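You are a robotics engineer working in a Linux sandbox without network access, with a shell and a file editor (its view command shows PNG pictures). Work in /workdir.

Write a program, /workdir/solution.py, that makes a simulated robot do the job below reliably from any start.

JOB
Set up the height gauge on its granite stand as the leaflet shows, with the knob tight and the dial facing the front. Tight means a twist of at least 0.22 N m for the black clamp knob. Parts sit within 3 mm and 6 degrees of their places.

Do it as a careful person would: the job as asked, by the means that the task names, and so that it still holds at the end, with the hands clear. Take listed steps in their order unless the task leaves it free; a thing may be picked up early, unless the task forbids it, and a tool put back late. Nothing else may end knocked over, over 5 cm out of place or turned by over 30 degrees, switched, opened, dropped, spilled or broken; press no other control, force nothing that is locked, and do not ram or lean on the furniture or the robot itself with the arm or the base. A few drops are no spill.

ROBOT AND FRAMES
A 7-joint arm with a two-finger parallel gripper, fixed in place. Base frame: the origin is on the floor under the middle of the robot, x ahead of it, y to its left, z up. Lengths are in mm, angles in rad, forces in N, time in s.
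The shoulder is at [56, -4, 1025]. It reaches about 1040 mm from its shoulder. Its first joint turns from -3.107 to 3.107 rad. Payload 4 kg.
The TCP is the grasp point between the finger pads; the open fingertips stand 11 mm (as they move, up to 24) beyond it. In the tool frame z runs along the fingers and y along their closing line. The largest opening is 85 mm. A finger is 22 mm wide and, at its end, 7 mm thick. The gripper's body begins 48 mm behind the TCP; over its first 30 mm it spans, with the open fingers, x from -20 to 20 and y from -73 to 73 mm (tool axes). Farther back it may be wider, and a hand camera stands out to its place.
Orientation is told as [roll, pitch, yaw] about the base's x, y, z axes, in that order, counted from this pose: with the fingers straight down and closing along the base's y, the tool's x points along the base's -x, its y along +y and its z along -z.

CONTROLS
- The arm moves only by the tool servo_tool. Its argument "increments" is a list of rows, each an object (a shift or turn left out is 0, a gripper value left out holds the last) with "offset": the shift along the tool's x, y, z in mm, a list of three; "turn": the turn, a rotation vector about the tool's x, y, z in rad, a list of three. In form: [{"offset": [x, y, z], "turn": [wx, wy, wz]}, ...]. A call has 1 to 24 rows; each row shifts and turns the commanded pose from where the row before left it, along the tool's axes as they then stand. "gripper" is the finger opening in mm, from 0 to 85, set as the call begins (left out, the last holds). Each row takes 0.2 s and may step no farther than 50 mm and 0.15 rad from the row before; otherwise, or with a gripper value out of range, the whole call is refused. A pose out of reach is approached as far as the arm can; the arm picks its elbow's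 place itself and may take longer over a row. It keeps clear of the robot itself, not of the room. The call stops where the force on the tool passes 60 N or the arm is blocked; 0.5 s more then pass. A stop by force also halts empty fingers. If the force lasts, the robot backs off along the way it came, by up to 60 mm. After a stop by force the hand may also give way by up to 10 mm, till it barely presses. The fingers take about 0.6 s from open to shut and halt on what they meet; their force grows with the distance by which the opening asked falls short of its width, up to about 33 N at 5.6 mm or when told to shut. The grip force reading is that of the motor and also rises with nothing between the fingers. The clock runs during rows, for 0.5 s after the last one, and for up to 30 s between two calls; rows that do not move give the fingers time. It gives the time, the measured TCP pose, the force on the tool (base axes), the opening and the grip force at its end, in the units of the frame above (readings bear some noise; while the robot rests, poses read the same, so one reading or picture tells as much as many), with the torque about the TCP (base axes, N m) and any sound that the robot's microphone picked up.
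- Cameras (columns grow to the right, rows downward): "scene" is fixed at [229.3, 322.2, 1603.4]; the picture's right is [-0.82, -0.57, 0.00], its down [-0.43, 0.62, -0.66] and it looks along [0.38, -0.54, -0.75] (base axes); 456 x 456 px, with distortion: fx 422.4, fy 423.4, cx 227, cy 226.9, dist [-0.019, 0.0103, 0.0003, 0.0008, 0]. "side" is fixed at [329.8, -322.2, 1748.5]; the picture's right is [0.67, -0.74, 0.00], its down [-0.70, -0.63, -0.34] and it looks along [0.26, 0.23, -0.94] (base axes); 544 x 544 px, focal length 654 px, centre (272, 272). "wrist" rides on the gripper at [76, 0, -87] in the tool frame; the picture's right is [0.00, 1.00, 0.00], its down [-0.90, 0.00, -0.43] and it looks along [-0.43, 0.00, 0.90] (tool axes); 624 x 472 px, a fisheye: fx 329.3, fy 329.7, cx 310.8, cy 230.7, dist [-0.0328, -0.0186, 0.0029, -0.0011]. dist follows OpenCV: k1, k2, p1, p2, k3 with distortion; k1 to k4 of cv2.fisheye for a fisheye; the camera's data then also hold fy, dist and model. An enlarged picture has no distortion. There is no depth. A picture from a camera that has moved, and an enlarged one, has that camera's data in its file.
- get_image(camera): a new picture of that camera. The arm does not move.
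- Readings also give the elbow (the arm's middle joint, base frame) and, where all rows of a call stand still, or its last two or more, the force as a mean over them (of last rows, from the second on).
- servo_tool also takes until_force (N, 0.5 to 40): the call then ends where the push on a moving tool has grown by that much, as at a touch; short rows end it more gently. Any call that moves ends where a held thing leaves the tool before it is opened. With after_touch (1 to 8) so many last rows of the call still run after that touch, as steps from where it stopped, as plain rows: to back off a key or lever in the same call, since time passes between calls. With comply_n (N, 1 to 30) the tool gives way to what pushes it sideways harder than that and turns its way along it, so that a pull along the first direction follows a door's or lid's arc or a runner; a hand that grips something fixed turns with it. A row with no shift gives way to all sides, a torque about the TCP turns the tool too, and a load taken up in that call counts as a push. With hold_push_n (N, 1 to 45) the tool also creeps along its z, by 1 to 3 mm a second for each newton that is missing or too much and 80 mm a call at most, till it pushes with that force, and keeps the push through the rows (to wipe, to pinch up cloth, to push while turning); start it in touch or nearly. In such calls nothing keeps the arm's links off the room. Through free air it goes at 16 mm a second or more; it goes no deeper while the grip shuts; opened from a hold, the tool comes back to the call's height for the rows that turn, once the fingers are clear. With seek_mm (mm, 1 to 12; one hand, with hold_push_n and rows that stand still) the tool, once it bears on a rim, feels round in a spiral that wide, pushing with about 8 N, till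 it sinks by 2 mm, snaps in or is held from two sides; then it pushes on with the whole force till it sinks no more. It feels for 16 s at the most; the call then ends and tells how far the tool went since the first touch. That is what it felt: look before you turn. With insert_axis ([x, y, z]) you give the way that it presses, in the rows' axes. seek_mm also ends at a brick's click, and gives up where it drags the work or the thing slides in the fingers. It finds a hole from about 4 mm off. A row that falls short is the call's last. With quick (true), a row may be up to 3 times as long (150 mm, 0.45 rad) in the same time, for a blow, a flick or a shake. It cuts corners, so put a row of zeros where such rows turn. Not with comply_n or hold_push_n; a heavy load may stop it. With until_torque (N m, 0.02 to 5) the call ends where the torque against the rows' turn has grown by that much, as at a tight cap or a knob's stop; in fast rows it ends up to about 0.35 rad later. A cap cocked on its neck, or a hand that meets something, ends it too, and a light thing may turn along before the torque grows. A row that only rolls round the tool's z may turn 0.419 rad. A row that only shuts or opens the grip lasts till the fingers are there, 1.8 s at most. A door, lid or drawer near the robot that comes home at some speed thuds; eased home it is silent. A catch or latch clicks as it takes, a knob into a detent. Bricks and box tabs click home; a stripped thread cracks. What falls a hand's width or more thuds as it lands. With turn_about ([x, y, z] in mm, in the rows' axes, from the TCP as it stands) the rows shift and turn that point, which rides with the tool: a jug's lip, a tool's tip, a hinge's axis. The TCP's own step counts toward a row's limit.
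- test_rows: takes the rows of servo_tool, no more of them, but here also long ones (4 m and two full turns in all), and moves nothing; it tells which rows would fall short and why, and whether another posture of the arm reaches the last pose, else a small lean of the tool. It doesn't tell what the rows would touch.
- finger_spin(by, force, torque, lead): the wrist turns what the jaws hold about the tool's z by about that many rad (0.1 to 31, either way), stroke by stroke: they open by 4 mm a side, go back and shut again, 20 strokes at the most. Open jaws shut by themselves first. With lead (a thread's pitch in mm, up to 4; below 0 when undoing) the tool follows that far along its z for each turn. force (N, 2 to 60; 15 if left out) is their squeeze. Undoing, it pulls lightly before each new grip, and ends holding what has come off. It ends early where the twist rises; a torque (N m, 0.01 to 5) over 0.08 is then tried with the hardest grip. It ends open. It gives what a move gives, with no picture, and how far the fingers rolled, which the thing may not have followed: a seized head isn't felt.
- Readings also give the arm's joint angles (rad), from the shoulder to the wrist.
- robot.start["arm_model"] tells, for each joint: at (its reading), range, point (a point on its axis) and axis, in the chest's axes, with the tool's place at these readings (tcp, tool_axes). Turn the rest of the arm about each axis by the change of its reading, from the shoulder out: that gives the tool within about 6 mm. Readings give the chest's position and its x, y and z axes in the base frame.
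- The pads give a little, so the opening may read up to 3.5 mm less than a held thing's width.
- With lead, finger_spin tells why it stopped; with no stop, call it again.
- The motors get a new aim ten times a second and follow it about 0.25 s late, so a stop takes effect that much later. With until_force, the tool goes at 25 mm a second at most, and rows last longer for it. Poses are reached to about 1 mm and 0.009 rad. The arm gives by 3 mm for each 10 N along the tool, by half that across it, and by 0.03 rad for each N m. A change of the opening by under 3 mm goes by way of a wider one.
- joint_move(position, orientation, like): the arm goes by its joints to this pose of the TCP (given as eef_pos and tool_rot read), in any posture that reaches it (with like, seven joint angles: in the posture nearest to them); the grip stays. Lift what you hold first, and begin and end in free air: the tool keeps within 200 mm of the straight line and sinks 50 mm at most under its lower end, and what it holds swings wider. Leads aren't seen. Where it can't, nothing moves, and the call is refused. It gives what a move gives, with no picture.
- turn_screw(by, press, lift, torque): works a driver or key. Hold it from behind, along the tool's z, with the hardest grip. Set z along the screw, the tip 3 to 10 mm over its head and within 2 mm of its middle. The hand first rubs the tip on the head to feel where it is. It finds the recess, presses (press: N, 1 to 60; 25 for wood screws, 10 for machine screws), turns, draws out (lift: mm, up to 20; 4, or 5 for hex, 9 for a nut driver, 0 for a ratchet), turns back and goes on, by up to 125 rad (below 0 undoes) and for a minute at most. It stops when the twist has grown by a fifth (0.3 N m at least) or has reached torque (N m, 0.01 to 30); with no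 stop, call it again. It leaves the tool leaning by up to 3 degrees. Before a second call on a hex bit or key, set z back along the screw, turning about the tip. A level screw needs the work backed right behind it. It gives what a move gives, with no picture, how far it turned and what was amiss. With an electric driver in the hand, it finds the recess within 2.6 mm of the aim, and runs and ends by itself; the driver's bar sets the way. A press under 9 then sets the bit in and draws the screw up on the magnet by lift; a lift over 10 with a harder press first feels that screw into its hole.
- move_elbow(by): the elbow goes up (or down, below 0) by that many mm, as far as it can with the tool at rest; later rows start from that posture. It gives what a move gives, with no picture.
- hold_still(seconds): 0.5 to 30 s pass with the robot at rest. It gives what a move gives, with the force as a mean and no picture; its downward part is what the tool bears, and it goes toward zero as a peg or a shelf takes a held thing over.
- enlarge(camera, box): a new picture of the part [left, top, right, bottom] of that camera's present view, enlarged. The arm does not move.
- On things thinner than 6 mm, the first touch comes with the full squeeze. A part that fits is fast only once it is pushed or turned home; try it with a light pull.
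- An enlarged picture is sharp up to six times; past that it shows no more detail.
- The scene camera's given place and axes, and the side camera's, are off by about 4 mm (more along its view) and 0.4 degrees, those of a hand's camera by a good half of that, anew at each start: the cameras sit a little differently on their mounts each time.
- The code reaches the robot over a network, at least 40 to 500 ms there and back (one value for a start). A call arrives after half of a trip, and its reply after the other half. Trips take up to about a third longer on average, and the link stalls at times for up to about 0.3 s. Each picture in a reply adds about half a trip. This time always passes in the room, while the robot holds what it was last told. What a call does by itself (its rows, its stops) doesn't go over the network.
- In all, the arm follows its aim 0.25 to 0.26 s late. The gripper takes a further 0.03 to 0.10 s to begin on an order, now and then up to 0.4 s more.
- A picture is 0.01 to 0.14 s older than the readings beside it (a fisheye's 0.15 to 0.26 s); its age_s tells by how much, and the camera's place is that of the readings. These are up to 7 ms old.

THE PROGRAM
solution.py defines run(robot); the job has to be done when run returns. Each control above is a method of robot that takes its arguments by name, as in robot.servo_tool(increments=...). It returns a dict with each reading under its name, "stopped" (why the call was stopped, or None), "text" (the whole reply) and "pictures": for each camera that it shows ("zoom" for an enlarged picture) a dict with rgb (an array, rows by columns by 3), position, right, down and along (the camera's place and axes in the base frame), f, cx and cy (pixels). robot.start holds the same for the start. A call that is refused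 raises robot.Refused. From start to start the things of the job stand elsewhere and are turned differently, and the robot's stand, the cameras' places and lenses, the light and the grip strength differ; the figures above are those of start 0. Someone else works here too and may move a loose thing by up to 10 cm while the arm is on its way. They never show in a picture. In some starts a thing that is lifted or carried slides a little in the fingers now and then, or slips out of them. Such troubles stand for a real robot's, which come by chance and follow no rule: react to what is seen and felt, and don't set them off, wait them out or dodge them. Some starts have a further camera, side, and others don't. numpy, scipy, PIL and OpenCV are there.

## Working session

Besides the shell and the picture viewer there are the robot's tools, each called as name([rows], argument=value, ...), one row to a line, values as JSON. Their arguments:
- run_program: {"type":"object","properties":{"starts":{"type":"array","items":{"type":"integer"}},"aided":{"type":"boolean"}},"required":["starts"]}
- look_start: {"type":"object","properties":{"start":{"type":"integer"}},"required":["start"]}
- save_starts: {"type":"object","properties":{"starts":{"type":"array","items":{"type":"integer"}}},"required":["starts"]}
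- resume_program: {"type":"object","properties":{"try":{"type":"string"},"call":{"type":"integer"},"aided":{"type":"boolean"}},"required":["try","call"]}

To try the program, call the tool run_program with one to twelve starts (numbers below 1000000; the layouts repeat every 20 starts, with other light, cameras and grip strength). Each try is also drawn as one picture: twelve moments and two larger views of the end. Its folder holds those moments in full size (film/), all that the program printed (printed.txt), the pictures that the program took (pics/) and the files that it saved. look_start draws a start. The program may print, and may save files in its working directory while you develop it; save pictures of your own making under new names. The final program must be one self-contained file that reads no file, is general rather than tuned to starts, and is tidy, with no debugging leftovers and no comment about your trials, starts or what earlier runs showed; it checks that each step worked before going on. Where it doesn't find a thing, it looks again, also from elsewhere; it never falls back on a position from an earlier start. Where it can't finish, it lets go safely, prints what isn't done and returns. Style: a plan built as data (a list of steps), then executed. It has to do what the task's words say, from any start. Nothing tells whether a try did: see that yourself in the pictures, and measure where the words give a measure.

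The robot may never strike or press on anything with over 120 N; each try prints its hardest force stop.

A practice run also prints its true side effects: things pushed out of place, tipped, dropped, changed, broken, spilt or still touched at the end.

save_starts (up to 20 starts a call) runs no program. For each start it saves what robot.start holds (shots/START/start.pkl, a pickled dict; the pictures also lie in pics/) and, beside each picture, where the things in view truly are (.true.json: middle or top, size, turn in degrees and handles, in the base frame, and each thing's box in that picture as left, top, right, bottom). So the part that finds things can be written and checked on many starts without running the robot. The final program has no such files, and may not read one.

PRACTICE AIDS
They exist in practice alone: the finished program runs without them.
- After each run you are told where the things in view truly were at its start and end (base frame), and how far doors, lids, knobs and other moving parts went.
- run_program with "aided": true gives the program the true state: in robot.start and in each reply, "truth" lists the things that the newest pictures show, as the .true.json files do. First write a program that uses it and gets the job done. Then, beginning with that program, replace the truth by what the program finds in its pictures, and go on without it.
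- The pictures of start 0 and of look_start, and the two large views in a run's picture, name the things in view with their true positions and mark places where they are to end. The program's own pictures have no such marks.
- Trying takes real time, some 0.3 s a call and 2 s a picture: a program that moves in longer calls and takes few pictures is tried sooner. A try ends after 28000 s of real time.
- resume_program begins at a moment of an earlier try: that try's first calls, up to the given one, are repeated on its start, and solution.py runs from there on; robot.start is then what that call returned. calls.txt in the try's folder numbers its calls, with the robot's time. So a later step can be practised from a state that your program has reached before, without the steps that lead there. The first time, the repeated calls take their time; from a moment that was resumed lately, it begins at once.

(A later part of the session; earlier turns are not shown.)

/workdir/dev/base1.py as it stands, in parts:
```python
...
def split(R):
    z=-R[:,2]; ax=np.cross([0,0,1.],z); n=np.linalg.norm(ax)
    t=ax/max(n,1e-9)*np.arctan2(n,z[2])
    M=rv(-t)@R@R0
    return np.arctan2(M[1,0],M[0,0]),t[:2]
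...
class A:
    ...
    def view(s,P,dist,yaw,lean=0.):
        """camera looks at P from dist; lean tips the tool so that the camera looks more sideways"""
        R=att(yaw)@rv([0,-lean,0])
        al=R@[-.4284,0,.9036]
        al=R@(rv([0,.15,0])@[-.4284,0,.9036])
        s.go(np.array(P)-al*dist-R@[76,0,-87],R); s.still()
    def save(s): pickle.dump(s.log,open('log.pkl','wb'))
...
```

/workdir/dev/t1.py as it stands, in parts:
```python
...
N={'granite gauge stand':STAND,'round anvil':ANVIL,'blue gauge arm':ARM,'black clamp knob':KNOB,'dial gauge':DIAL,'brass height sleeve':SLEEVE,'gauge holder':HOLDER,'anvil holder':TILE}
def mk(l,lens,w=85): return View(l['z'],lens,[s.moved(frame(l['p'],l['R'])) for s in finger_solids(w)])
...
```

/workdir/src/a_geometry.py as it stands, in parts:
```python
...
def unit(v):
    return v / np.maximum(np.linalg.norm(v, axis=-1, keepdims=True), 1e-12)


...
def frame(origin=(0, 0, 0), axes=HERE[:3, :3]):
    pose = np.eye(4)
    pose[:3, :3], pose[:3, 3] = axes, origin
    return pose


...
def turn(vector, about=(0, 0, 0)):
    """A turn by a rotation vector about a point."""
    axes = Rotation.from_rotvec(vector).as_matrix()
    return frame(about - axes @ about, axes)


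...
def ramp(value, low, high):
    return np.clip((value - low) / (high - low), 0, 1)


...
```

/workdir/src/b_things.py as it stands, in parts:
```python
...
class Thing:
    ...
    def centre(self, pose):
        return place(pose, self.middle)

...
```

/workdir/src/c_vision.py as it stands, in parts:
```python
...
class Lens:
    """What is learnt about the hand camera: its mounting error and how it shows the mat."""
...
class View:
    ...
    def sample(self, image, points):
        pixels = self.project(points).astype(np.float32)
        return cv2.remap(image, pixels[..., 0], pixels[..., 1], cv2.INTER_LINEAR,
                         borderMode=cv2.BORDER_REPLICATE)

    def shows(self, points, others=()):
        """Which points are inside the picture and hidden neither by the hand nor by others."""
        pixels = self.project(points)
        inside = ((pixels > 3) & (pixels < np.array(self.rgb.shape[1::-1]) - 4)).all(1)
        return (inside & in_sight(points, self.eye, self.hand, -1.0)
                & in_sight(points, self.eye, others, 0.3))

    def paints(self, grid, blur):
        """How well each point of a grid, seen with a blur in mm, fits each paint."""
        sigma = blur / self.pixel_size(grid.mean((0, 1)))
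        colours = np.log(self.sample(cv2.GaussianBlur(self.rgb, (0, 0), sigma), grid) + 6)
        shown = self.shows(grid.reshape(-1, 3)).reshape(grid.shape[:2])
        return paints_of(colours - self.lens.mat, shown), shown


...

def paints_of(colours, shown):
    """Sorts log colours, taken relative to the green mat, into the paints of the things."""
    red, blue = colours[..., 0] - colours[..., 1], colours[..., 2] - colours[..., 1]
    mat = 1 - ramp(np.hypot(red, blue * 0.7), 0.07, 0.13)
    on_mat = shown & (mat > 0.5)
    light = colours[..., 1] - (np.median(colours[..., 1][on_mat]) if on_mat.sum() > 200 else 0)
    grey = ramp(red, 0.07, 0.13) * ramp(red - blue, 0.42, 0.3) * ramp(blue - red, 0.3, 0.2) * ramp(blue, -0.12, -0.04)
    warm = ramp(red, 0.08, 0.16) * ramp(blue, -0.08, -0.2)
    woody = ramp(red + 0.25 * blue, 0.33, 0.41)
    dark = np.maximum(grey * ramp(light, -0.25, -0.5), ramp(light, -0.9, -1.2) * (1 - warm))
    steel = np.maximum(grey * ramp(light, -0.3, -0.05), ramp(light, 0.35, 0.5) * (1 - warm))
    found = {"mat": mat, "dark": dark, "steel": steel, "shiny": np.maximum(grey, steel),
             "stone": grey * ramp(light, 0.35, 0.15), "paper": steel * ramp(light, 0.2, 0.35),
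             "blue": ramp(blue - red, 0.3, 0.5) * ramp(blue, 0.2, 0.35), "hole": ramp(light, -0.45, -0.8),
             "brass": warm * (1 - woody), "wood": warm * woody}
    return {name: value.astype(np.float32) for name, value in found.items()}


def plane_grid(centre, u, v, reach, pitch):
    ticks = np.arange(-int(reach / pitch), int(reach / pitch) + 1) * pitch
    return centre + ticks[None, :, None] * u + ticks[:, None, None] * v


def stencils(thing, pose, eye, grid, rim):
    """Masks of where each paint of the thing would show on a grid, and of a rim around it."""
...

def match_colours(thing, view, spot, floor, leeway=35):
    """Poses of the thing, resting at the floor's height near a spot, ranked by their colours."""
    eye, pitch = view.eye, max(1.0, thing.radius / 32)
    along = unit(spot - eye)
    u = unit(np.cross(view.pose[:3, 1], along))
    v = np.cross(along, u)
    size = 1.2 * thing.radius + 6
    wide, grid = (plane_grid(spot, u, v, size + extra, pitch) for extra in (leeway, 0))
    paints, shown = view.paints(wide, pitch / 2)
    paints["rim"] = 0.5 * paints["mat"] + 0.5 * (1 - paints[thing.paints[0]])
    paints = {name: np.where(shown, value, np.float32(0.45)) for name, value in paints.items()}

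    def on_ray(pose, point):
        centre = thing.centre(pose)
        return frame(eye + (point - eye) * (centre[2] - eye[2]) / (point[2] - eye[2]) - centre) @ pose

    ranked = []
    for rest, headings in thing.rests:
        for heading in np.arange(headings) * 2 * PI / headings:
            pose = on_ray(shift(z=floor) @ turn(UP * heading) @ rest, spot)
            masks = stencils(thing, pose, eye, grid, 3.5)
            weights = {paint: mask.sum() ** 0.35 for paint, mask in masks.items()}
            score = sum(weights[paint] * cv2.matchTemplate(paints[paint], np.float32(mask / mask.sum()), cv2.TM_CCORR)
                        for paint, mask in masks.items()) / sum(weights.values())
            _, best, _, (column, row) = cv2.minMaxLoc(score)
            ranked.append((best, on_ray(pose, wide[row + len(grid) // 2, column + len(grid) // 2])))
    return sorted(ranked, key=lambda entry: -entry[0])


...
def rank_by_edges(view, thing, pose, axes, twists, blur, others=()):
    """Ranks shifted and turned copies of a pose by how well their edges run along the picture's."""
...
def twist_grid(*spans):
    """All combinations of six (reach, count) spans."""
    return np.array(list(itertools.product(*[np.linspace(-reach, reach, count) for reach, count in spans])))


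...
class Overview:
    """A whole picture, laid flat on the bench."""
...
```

View /workdir/start0/pics/000_scene.png

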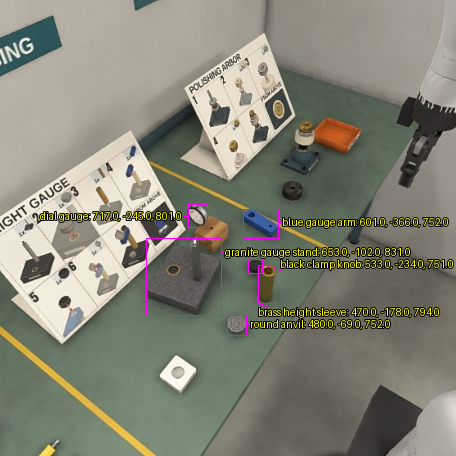

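```bash
cd /workdir; cat > dev/s1.py <<'E'
import pickle,numpy as np
from PIL import Image
ims=[]
for s in [20,21,22,23,24,25,26,27,28,29,32]:
    log=pickle.load(open(f'/workdir/runs/007_start{s}/log.pkl','rb'))
    ims.append(log[0]['z']['rgb'])
ims.append(ims[0]*0)
M=np.vstack([np.hstack(ims[i:i+3]) for i in range(0,12,3)])
Image.fromarray(M).resize((1560,1573)).save('/workdir/pics/a.png')
log=pickle.load(open(f'/workdir/runs/007_start20/log.pkl','rb'))
for k,v in log[2]['T'].items(): print(v)
E
python dev/s1.py; ls runs/007_start20 runs/007_start20/pics shots/0 shots/0/pics
```

```text
{'name': 'granite gauge stand', 'centre': [653.0, -102.0, 831.0], 'size': [150.0, 130.0, 182.0], 'yaw': 103.0, 'tilt': 0, 'foot_top_z': [740.0, 922.0]}
{'name': 'round anvil', 'centre': [480.0, -69.0, 752.0], 'size': [42.0, 42.0, 24.0], 'yaw': 65.0, 'tilt': 0, 'foot_top_z': [740.0, 764.0]}
{'name': 'brass height sleeve', 'centre': [470.0, -178.0, 794.0], 'size': [32.0, 32.0, 108.0], 'yaw': -98.0, 'tilt': 0, 'foot_top_z': [740.0, 848.0]}
{'name': 'blue gauge arm', 'centre': [601.0, -366.0, 752.0], 'size': [34.0, 100.0, 24.0], 'yaw': -96.0, 'tilt': 0, 'foot_top_z': [740.0, 764.0]}
{'name': 'dial gauge', 'centre': [717.0, -245.0, 801.0], 'size': [56.0, 19.0, 107.0], 'yaw': 177.0, 'tilt': 4, 'foot_top_z': [746.0, 856.0]}
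{'name': 'black clamp knob', 'centre': [533.0, -234.0, 751.0], 'size': [34.0, 34.0, 22.0], 'yaw': -99.0, 'tilt': 0, 'foot_top_z': [740.0, 762.0]}
{'name': 'anvil holder', 'centre': [520.0, 90.0, 747.0], 'size': [56.0, 56.0, 14.0], 'yaw': -90.0, 'tilt': 0, 'foot_top_z': [740.0, 754.0]}
{'name': 'blue hose plug', 'centre': [475.0, 345.0, 748.0], 'size': [16.0, 18.0, 51.0], 'yaw': -176.0, 'tilt': 90, 'foot_top_z': [740.0, 756.0]}
{'name': 'green hose plug', 'centre': [525.0, 345.0, 748.0], 'size': [16.0, 18.0, 51.0], 'yaw': -176.0, 'tilt': 90, 'foot_top_z': [740.0, 756.0]}
{'name': 'red hose plug', 'centre': [575.0, 345.0, 748.0], 'size': [16.0, 18.0, 51.0], 'yaw': -176.0, 'tilt': 90, 'foot_top_z': [740.0, 756.0]}
{'name': 'yellow hose plug', 'centre': [625.0, 345.0, 748.0], 'size': [16.0, 18.0, 51.0], 'yaw': -176.0, 'tilt': 90, 'foot_top_z': [740.0, 756.0]}
{'name': 'gauge holder', 'centre': [680.0, -250.0, 764.0], 'size': [70.0, 60.0, 48.0], 'yaw': -90.0, 'tilt': 0, 'foot_top_z': [740.0, 788.0]}
runs/007_start20:
calls.txt
film
film.png
log.pkl
pics
printed.txt
solution.py

runs/007_start20/pics:
000_scene.json
000_scene.png
000_side.json
000_side.png
000_wrist.json
000_wrist.png
006_wrist.json
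006_wrist.png
010_wrist.json
010_wrist.png
014_wrist.json
014_wrist.png
019_zoom.json
019_zoom.png
026_zoom.json
026_zoom.png
034_zoom.json
034_zoom.png
041_zoom.json
041_zoom.png
048_zoom.json
048_zoom.png
049_zoom.json
049_zoom.png
056_zoom.json
056_zoom.png

shots/0:
pics
start.pkl

shots/0/pics:
000_scene.json
000_scene.png
000_scene.true.json
000_side.json
000_side.png
000_side.true.json
000_wrist.json
000_wrist.png
000_wrist.true.json
```

View /workdir/pics/a.png

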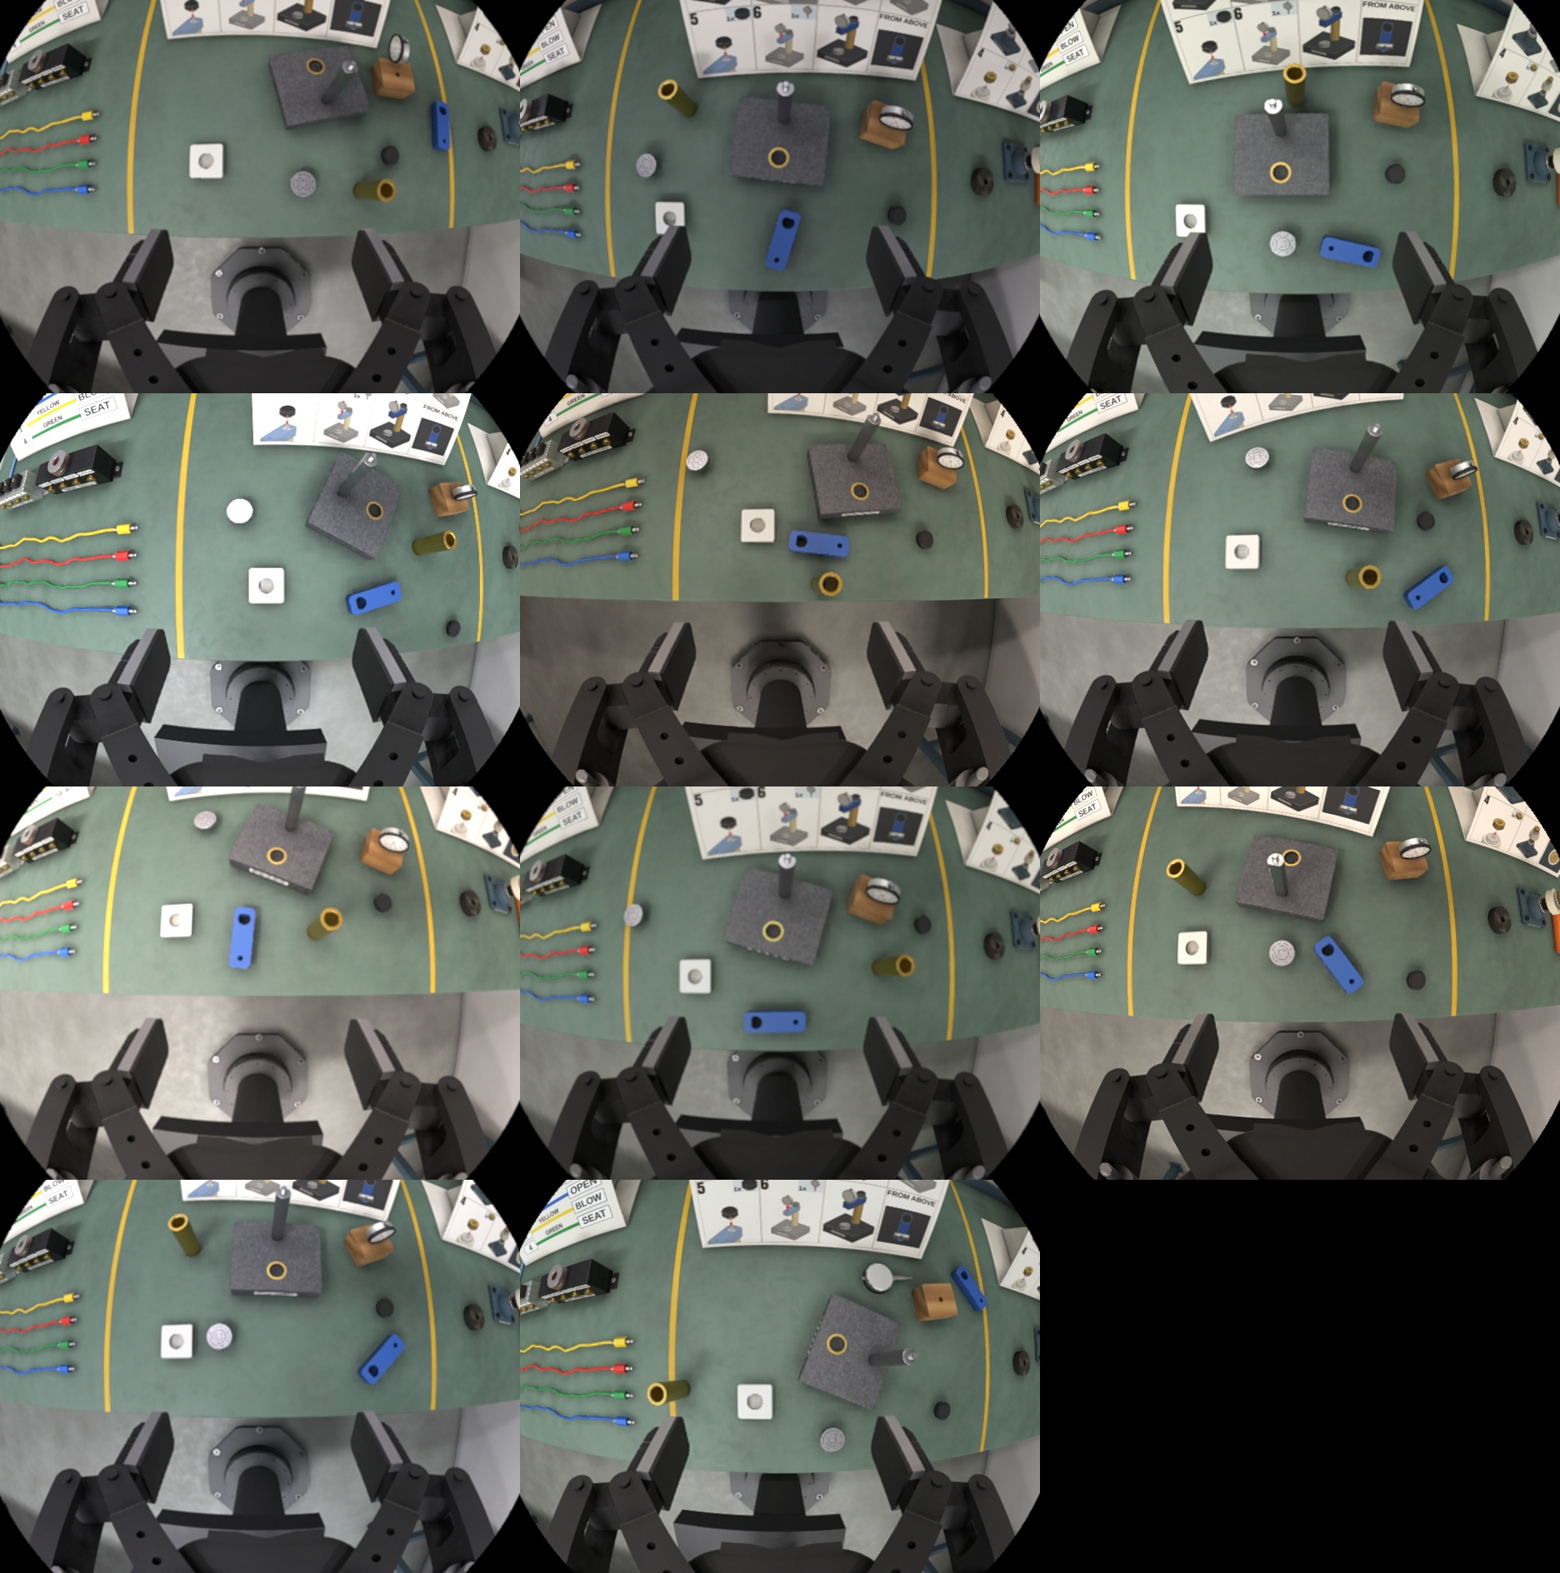

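```bash
cd /workdir/dev; cat > t2.py <<'E'
from t1 import *
def true_pose(th,t):
    R=turn(UP*np.radians(t['yaw']))
    return frame(np.array(t['centre'],float)-th.centre(R))@R
out={}
for s in [20,21,22,23,24,25,26,27,28,29,32]:
    log=pickle.load(open(f'/workdir/runs/007_start{s}/log.pkl','rb')); lens=Lens()
    O=[Overview(mk(l,lens),740) for l in log[:3]]
    for l in log:
        v=mk(l,lens)
        for n,th in N.items():
            t=l['T'].get(n)
            if not t or t['tilt']>10: continue
            pose=true_pose(th,t); c=th.centre(pose)
            if not v.shows(c[None])[0]: continue
            if l['tag']=='survey' and unit(v.eye-c)[2]<.8: continue
            if l['tag']!='survey':
                if l['tag']!=n and not(th is HOLDER and l['tag']=='dial gauge'): continue
            axes=frame(c)
            pose=rank_by_edges(v,th,pose,axes,twist_grid((7,15),(7,15),FIXED,FIXED,FIXED,(0.04,3)),0.9)[0]
            along=unit(c-v.eye); u=unit(np.cross(v.pose[:3,1],along)); w=np.cross(along,u)
            g=plane_grid(c,u,w,th.radius*1.3+8,1.)
            col=np.log(v.sample(v.smooth,g)+6)-lens.mat
            sh=v.shows(g.reshape(-1,3)).reshape(g.shape[:2])
            for p,m in stencils(th,pose,v.eye,g,6).items():
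                m=cv2.erode(np.uint8(m),np.ones((3,3)))>0
                x=col[m&sh]
                if len(x)>5: out.setdefault((n,p,l['tag']=='survey'),[]).append((s,np.c_[x[:,0]-x[:,1],x[:,2]-x[:,1],x[:,1]]))
    print(s,np.exp(lens.mat)-6)
pickle.dump(out,open('cols.pkl','wb'))
for k,vv in sorted(out.items()):
    med=np.array([np.median(x,0) for s,x in vv]); al=np.vstack([x[np.random.randint(len(x),size=200)] for s,x in vv])
    print('%-12s %-6s %d'%(k[0][-12:],k[1],k[2]),' '.join('%s[%5.2f %5.2f %5.2f]'%(nm,*np.percentile(al[:,i],[10,50,90])) for i,nm in enumerate('rbl')),' med range',med.min(0),med.max(0))
E
python t2.py
```

```text
20 [ 99.92 114.2  102.98]
21 [75.15 83.64 78.63]
22 [ 98.61 110.69 100.29]
23 [122.94 144.56 133.84]
24 [101.97 110.37  95.01]
25 [112.16 128.11 112.88]
26 [140.41 153.19 136.54]
27 [ 96.65 104.99  95.79]
28 [102.55 111.86  97.53]
29 [106.81 121.61 114.03]
32 [106.37 120.66 107.36]
anvil holder rim    1 r[-0.03  0.01  0.04] b[-0.01  0.01  0.03] l[-0.31 -0.13  0.08]  med range [-0.04 -0.02 -0.3 ] [0.04 0.03 0.03]
anvil holder steel  1 r[ 0.08  0.12  0.16] b[ 0.05  0.07  0.09] l[ 0.45  0.62  0.78]  med range [0.08 0.04 0.49] [0.16 0.11 0.84]
k clamp knob dark   0 r[ 0.10  0.14  0.16] b[ 0.08  0.11  0.12] l[-0.95 -0.58 -0.42]  med range [ 0.09  0.08 -0.67] [ 0.15  0.12 -0.4 ]
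k clamp knob dark   1 r[ 0.05  0.11  0.15] b[ 0.05  0.10  0.12] l[-0.95 -0.77 -0.62]  med range [ 0.08  0.06 -0.95] [ 0.15  0.12 -0.51]
k clamp knob rim    0 r[-0.04 -0.00  0.02] b[-0.01  0.01  0.02] l[-0.55 -0.25 -0.04]  med range [-0.04 -0.02 -0.39] [ 0.01  0.02 -0.05]
k clamp knob rim    1 r[-0.05 -0.02  0.01] b[-0.02 -0.00  0.02] l[-0.48 -0.31 -0.14]  med range [-0.06 -0.03 -0.46] [ 0.01  0.02 -0.14]
ue gauge arm blue   0 r[-0.24 -0.18 -0.13] b[ 0.50  0.57  0.61] l[-0.31 -0.12  0.06]  med range [-0.21  0.5  -0.27] [-0.13  0.61  0.07]
ue gauge arm blue   1 r[-0.30 -0.22 -0.14] b[ 0.47  0.58  0.65] l[-0.53 -0.21 -0.03]  med range [-0.33  0.49 -0.4 ] [-0.12  0.65 -0.01]
ue gauge arm hole   0 r[-0.47 -0.18  0.00] b[ 0.12  0.51  0.83] l[-2.37 -1.48 -1.03]  med range [-0.52  0.17 -1.68] [-0.04  0.88 -1.26]
ue gauge arm hole   1 r[-0.47 -0.30 -0.09] b[ 0.31  0.65  0.80] l[-1.78 -1.26 -0.81]  med range [-0.53  0.43 -1.67] [-0.13  0.79 -1.08]
ue gauge arm rim    0 r[-0.04 -0.00  0.03] b[-0.00  0.03  0.06] l[-0.66 -0.23  0.02]  med range [-0.04 -0.01 -0.39] [ 0.03  0.05 -0.04]
ue gauge arm rim    1 r[-0.06 -0.02  0.01] b[ 0.00  0.03  0.12] l[-0.56 -0.32 -0.08]  med range [-0.07  0.01 -0.5 ] [ 0.02  0.06 -0.11]
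eight sleeve brass  0 r[ 0.08  0.28  0.32] b[-0.58 -0.55 -0.23] l[-0.48  0.34  0.57]  med range [ 0.09 -0.58 -0.36] [ 0.32 -0.26  0.63]
eight sleeve brass  1 r[ 0.09  0.16  0.29] b[-0.62 -0.45 -0.26] l[-0.70 -0.37  0.29]  med range [ 0.1  -0.59 -0.77] [ 0.29 -0.32  0.25]
eight sleeve rim    0 r[-0.04 -0.00  0.03] b[-0.02  0.01  0.03] l[-0.51 -0.09  0.13]  med range [-0.04 -0.02 -0.3 ] [0.02 0.03 0.21]
eight sleeve rim    1 r[-0.04 -0.01  0.04] b[-0.06 -0.01  0.02] l[-0.40 -0.15  0.08]  med range [-0.06 -0.04 -0.47] [0.03 0.02 0.14]
dial gauge   dark   0 r[ 0.10  0.14  0.16] b[ 0.08  0.10  0.12] l[-1.08 -0.76 -0.48]  med range [ 0.09  0.08 -0.92] [ 0.15  0.12 -0.57]
dial gauge   dark   1 r[ 0.10  0.14  0.18] b[ 0.01  0.06  0.10] l[-0.83 -0.56 -0.24]  med range [ 0.1   0.04 -0.79] [ 0.16  0.1  -0.39]
dial gauge   rim    0 r[ 0.03  0.37  0.41] b[-0.26 -0.20 -0.00] l[-0.51 -0.16  0.10]  med range [ 0.05 -0.23 -0.27] [ 0.41 -0.01  0.07]
dial gauge   rim    1 r[-0.03  0.26  0.42] b[-0.30 -0.15  0.00] l[-0.44 -0.25 -0.06]  med range [ 0.15 -0.2  -0.39] [ 0.35  0.01 -0.09]
dial gauge   shiny  1 r[ 0.41  0.42  0.44] b[-0.32 -0.29 -0.26] l[-0.42 -0.26 -0.02]  med range [ 0.41 -0.31 -0.42] [ 0.44 -0.26 -0.01]
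dial gauge   steel  0 r[ 0.08  0.12  0.15] b[ 0.01  0.07  0.09] l[-0.01  0.29  0.73]  med range [0.08 0.05 0.11] [0.15 0.09 0.54]
dial gauge   steel  1 r[ 0.10  0.13  0.17] b[ 0.02  0.05  0.08] l[-0.01  0.33  0.59]  med range [0.11 0.02 0.19] [0.17 0.09 0.59]
gauge holder rim    0 r[-0.03  0.01  0.04] b[-0.02 -0.00  0.02] l[-0.69 -0.25 -0.05]  med range [-0.03 -0.02 -0.47] [ 0.03  0.02 -0.05]
gauge holder rim    1 r[-0.03  0.02  0.11] b[-0.06 -0.02  0.02] l[-0.61 -0.36 -0.12]  med range [-0.02 -0.04 -0.48] [ 0.05  0.   -0.22]
gauge holder wood   0 r[ 0.12  0.37  0.41] b[-0.25 -0.20  0.08] l[-0.57 -0.09  0.17]  med range [ 0.33 -0.22 -0.25] [ 0.4  -0.18  0.12]
gauge holder wood   1 r[ 0.14  0.37  0.43] b[-0.32 -0.27  0.05] l[-0.45 -0.17  0.18]  med range [ 0.31 -0.3  -0.37] [ 0.42 -0.21  0.01]
 gauge stand brass  0 r[ 0.24  0.28  0.31] b[-0.51 -0.47 -0.41] l[ 0.23  0.35  0.46]  med range [ 0.24 -0.51  0.21] [ 0.31 -0.43  0.46]
 gauge stand brass  1 r[ 0.16  0.24  0.28] b[-0.34 -0.27 -0.19] l[-0.16  0.23  0.43]  med range [ 0.14 -0.35 -0.22] [ 0.29 -0.16  0.47]
 gauge stand dark   0 r[ 0.10  0.14  0.19] b[-0.02  0.10  0.12] l[-1.11 -0.61 -0.41]  med range [ 0.1   0.08 -0.79] [ 0.16  0.13 -0.43]
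 gauge stand dark   1 r[ 0.12  0.17  0.26] b[-0.29  0.01  0.12] l[-0.94 -0.64 -0.26]  med range [ 0.12 -0.14 -1.01] [ 0.21  0.09 -0.4 ]
 gauge stand rim    0 r[-0.03  0.00  0.03] b[-0.01  0.01  0.03] l[-0.62 -0.20  0.02]  med range [-0.04 -0.01 -0.35] [ 0.03  0.03 -0.02]
 gauge stand rim    1 r[-0.05 -0.01  0.03] b[-0.02  0.01  0.03] l[-0.58 -0.28  0.00]  med range [-0.06 -0.02 -0.46] [ 0.02  0.04 -0.13]
 gauge stand stone  0 r[ 0.10  0.13  0.15] b[ 0.10  0.12  0.13] l[-0.31 -0.18 -0.01]  med range [ 0.09  0.1  -0.24] [0.15 0.13 0.03]
 gauge stand stone  1 r[ 0.09  0.13  0.15] b[ 0.09  0.12  0.13] l[-0.47 -0.24 -0.08]  med range [ 0.09  0.1  -0.5 ] [ 0.15  0.14 -0.06]
round anvil  rim    0 r[-0.04  0.00  0.03] b[-0.01  0.01  0.03] l[-0.56 -0.15  0.07]  med range [-0.04 -0.01 -0.29] [ 0.02  0.04 -0.  ]
round anvil  rim    1 r[-0.03 -0.00  0.04] b[-0.01  0.01  0.04] l[-0.48 -0.20  0.07]  med range [-0.04 -0.02 -0.41] [0.02 0.03 0.09]
round anvil  steel  0 r[ 0.10  0.13  0.15] b[ 0.10  0.12  0.13] l[ 0.05  0.37  0.62]  med range [0.09 0.09 0.23] [0.16 0.13 0.69]
round anvil  steel  1 r[ 0.09  0.13  0.16] b[ 0.08  0.11  0.13] l[-0.07  0.35  0.66]  med range [ 0.08  0.07 -0.13] [0.16 0.13 0.77]
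```

```bash
cd /workdir/dev; cat > t3.py <<'E'
from t1 import *
import json
log=pickle.load(open(f'/workdir/runs/007_start25/log.pkl','rb'))
for l in log[2:6]:
    z=l['z']; print(l['tag'],{k:(np.round(v,1) if k!='model' else v) for k,v in z.items() if k in('f','cx','cy','model')},l['R'].T@z['along'],l['R'].T@(z['position']-l['p']))
st=pickle.load(open('/workdir/shots/3/start.pkl','rb'))
print(st.keys()); print(st['arm_model']); print(st['pictures']['wrist'].keys())
for s in range(20):
    T={}
    for f in glob.glob(f'/workdir/shots/{s}/pics/*.true.json'):
        d=json.load(open(f)); d=d if isinstance(d,list) else d.get('things',d)
        for t in d: T[t['name']]=t
    t=T['granite gauge stand']; P=frame(t['centre'])@turn(UP*np.radians(t['yaw'])); c=(P@COLUMN)[:3,3]
    rr=lambda p:int(np.hypot(p[0]-56,p[1]))
    print(s,'stand',t['centre'][:2],t['yaw'],'col r',rr(c),{n.split()[-1]:rr(T[n]['centre']) for n in N if n in T and N[n] not in(STAND,TILE,HOLDER)},'dial yaw',T.get('dial gauge',{}).get('yaw'))
E
python t3.py
```

```text
survey {'f': np.float64(329.3), 'cx': np.float64(310.8), 'cy': np.float64(230.7), 'model': 'fisheye'} [-0.43  0.    0.9 ] [ 76.11   0.15 -86.59]
granite gauge stand {'f': np.float64(613.4), 'cx': np.float64(320.7), 'cy': np.float64(232.2)} [-0.43  0.    0.9 ] [ 75.83  -0.05 -86.97]
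round anvil {'f': np.float64(940.6), 'cx': np.float64(314.6), 'cy': np.float64(208.2)} [-0.43  0.    0.9 ] [ 75.86   0.06 -86.75]
blue gauge arm {'f': np.float64(925.6), 'cx': np.float64(314.5), 'cy': np.float64(196.5)} [-0.43 -0.    0.9 ] [ 75.67  -0.15 -86.8 ]
dict_keys(['stopped', 'text', 'clock', 'eef_pos', 'tool_rot', 'contact_force', 'wrist_torque', 'gripper_width', 'grasp_force', 'joint angles', 'elbow', 'chest position', 'chest axes', 'pictures', 'arm_model'])
{'at': [-0.33807, 0.46304, 0.50143, 1.24425, -0.21782, 1.48475, -2.32844], 'range': [[-3.05433, 3.05433], [-2.19911, 2.19911], [-3.05433, 3.05433], [0.03491, 2.53073], [-3.05433, 3.05433], [-2.04204, 2.04204], [-3.05433, 3.05433]], 'point': [[60.0, 0.0, -128.4], [58.2, -5.1, 0.0], [144.7, -42.2, 188.2], [237.8, -69.0, 375.1], [385.1, -215.5, 356.2], [457.8, -292.0, 347.3], [458.3, -292.0, 179.9]], 'axis': [[0.0, 0.0, 1.0], [0.3316, 0.9434, 0.0], [-0.4214, 0.1481, -0.8947], [0.6965, 0.6847, -0.2147], [-0.6853, 0.7234, 0.084], [0.726, 0.6876, 0.0008], [-0.0019, 0.0008, 1.0]], 'slides': [False, False, False, False, False, False, False], 'tcp': [458.5, -292.1, 37.8], 'tool_axes': [[-1.0, -0.0005, -0.0019], [-0.0005, 1.0, -0.0008], [0.0019, -0.0008, -1.0]]}
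dict_keys(['position', 'right', 'down', 'along', 'f', 'cx', 'cy', 'fy', 'dist', 'model', 'age_s', 'rgb'])
0 stand [653.0, -102.0] 103.0 col r 572 {'anvil': 429, 'arm': 656, 'knob': 531, 'gauge': 704, 'sleeve': 450} dial yaw 177.0
1 stand [550.0, -4.0] -96.0 col r 529 {'anvil': 513, 'arm': 332, 'knob': 425, 'gauge': 556, 'sleeve': 584} dial yaw -106.0
2 stand [530.0, 30.0] -90.0 col r 510 {'anvil': 332, 'arm': 326, 'knob': 473, 'gauge': 588, 'sleeve': 578} dial yaw -98.0
3 stand [609.0, -166.0] -26.0 col r 584 {'anvil': 536, 'arm': 439, 'knob': 510, 'gauge': 704, 'sleeve': 573} dial yaw -77.0
4 stand [658.0, -129.0] -83.0 col r 649 {'anvil': 659, 'arm': 486, 'knob': 565, 'gauge': 720, 'sleeve': 420} dial yaw -101.0
5 stand [627.0, -95.0] -97.0 col r 614 {'anvil': 635, 'arm': 471, 'knob': 577, 'gauge': 682, 'sleeve': 432} dial yaw -67.0
6 stand [703.0, -44.0] -112.0 col r 682 {'anvil': 716, 'arm': 480, 'knob': 598, 'gauge': 696, 'sleeve': 505} dial yaw -107.0
7 stand [570.0, -1.0] -106.0 col r 548 {'anvil': 590, 'arm': 340, 'knob': 579, 'gauge': 569, 'sleeve': 466} dial yaw -108.0
8 stand [639.0, 22.0] 77.0 col r 548 {'anvil': 451, 'arm': 436, 'knob': 454, 'gauge': 654, 'sleeve': 608} dial yaw -78.0
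9 stand [663.0, -29.0] -92.0 col r 643 {'anvil': 473, 'arm': 486, 'knob': 575, 'gauge': 679, 'sleeve': 650} dial yaw -66.0
10 stand [697.0, -91.0] 169.0 col r 646 {'anvil': 626, 'arm': 492, 'knob': 673, 'gauge': 758, 'sleeve': 619} dial yaw -76.0
11 stand [671.0, -90.0] 87.0 col r 585 {'anvil': 492, 'arm': 389, 'knob': 554, 'gauge': 714, 'sleeve': 434} dial yaw -92.0
12 stand [501.0, -117.0] 158.0 col r 456 {'anvil': 313, 'arm': 708, 'knob': 458, 'gauge': 613, 'sleeve': 419} dial yaw -174.0
13 stand [700.0, -95.0] 90.0 col r 615 {'anvil': 694, 'arm': 550, 'knob': 674, 'gauge': 729, 'sleeve': 620} dial yaw -115.0
14 stand [714.0, -4.0] -108.0 col r 692 {'anvil': 466, 'arm': 510, 'knob': 584, 'gauge': 716, 'sleeve': 675} dial yaw -92.0
15 stand [589.0, 46.0] -129.0 col r 561 {'anvil': 597, 'arm': 388, 'knob': 637, 'gauge': 500, 'sleeve': 534} dial yaw -111.0
16 stand [625.0, 17.0] -101.0 col r 604 {'anvil': 467, 'arm': 597, 'knob': 431, 'gauge': 658, 'sleeve': 596} dial yaw -126.0
17 stand [623.0, 7.0] -99.0 col r 602 {'anvil': 421, 'arm': 463, 'knob': 717, 'gauge': 624, 'sleeve': 578} dial yaw -94.0
18 stand [610.0, 66.0] -102.0 col r 592 {'anvil': 388, 'arm': 521, 'knob': 429, 'gauge': 608, 'sleeve': 374} dial yaw -75.0
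19 stand [589.0, -99.0] -106.0 col r 577 {'anvil': 494, 'arm': 394, 'knob': 542, 'gauge': 652, 'sleeve': 601} dial yaw -107.0
```

```bash
cd /workdir; python - <<'E'
import re
s=open('src/c_vision.py').read()
a=s.index('def paints_of'); b=s.index('def plane_grid')
s=s[:a]+'''def paints_of(colours, shown):
    """Sorts log colours, taken relative to the green mat, into the paints of the things."""
    red, blue = colours[..., 0] - colours[..., 1], colours[..., 2] - colours[..., 1]
    mat = ramp(np.hypot(red, blue), 0.12, 0.07)
    on_mat = shown & (mat > 0.5)
    light = colours[..., 1] - (np.median(colours[..., 1][on_mat]) if on_mat.sum() > 200 else 0)
    warm = ramp(red, 0.0, 0.07) * ramp(blue, -0.1, -0.18)
    woody = ramp(red + 0.5 * blue, 0.11, 0.2)
    azure = ramp(blue - red, 0.3, 0.5) * ramp(blue, 0.2, 0.35)
    grey = ramp(np.hypot(red - 0.13, blue - 0.095), 0.13, 0.08)
    grey = np.maximum(grey, ramp(np.abs(light), 0.55, 0.8) * (1 - warm) * (1 - azure) * np.maximum(light > 0, 1 - mat))
    found = {"mat": mat, "blue": azure, "brass": warm * (1 - woody), "wood": warm * woody,
             "shiny": grey, "dark": grey * ramp(light, -0.1, -0.35), "steel": grey * ramp(light, -0.25, 0.05),
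             "stone": grey * ramp(light, 0.4, 0.2), "paper": grey * ramp(light, 0.2, 0.35),
             "hole": ramp(light, -0.4, -0.8)}
    return {name: value.astype(np.float32) for name, value in found.items()}


'''+s[b:]
s=s.replace('''def match_colours(thing, view, spot, floor, leeway=35):
    """Poses of the thing, resting at the floor's height near a spot, ranked by their colours."""
    eye, pitch = view.eye, max(1.0, thing.radius / 32)''','''def match_colours(thing, view, spot, floor, coarse=1):
    """Poses of the thing, resting at the floor's height near a spot, ranked by their colours."""
    eye, pitch = view.eye, max(1.0, thing.radius / 32) * coarse''').replace("for extra in (leeway, 0))","for extra in (20 + thing.radius / 4, 0))").replace("for heading in np.arange(headings) * 2 * PI / headings:","for heading in np.arange(0, headings, coarse) * 2 * PI / headings:").replace("stencils(thing, pose, eye, grid, 3.5)","stencils(thing, pose, eye, grid, 1 + 3 / coarse)")
open('src/c_vision.py','w').write(s)
E
cd dev; cat > t4.py <<'E'
from t1 import *
ims=[]
cols={'mat':(0,90,0),'blue':(0,0,255),'brass':(255,255,0),'wood':(255,100,0),'dark':(255,0,255),'steel':(255,255,255)}
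for s in map(int,sys.argv[1:]):
    log=pickle.load(open(f'/workdir/runs/007_start{s}/log.pkl','rb')); lens=Lens()
    o=Overview(mk(log[0],lens),740)
    im=sum(o.paints[k][...,None]*np.array(c) for k,c in cols.items())*o.shown[...,None]
    ims.append(np.vstack([np.uint8(o.view.sample(o.view.rgb,o.grid)).transpose(1,0,2)[::-1,::-1],np.uint8(np.clip(im,0,255)).transpose(1,0,2)[::-1,::-1]]))
Image.fromarray(np.vstack([np.hstack(ims[i:i+3]) for i in range(0,len(ims),3)])).save('/workdir/pics/a.png')
E
python t4.py 20 21 23 24 26 32
```

```text
(no output)
```

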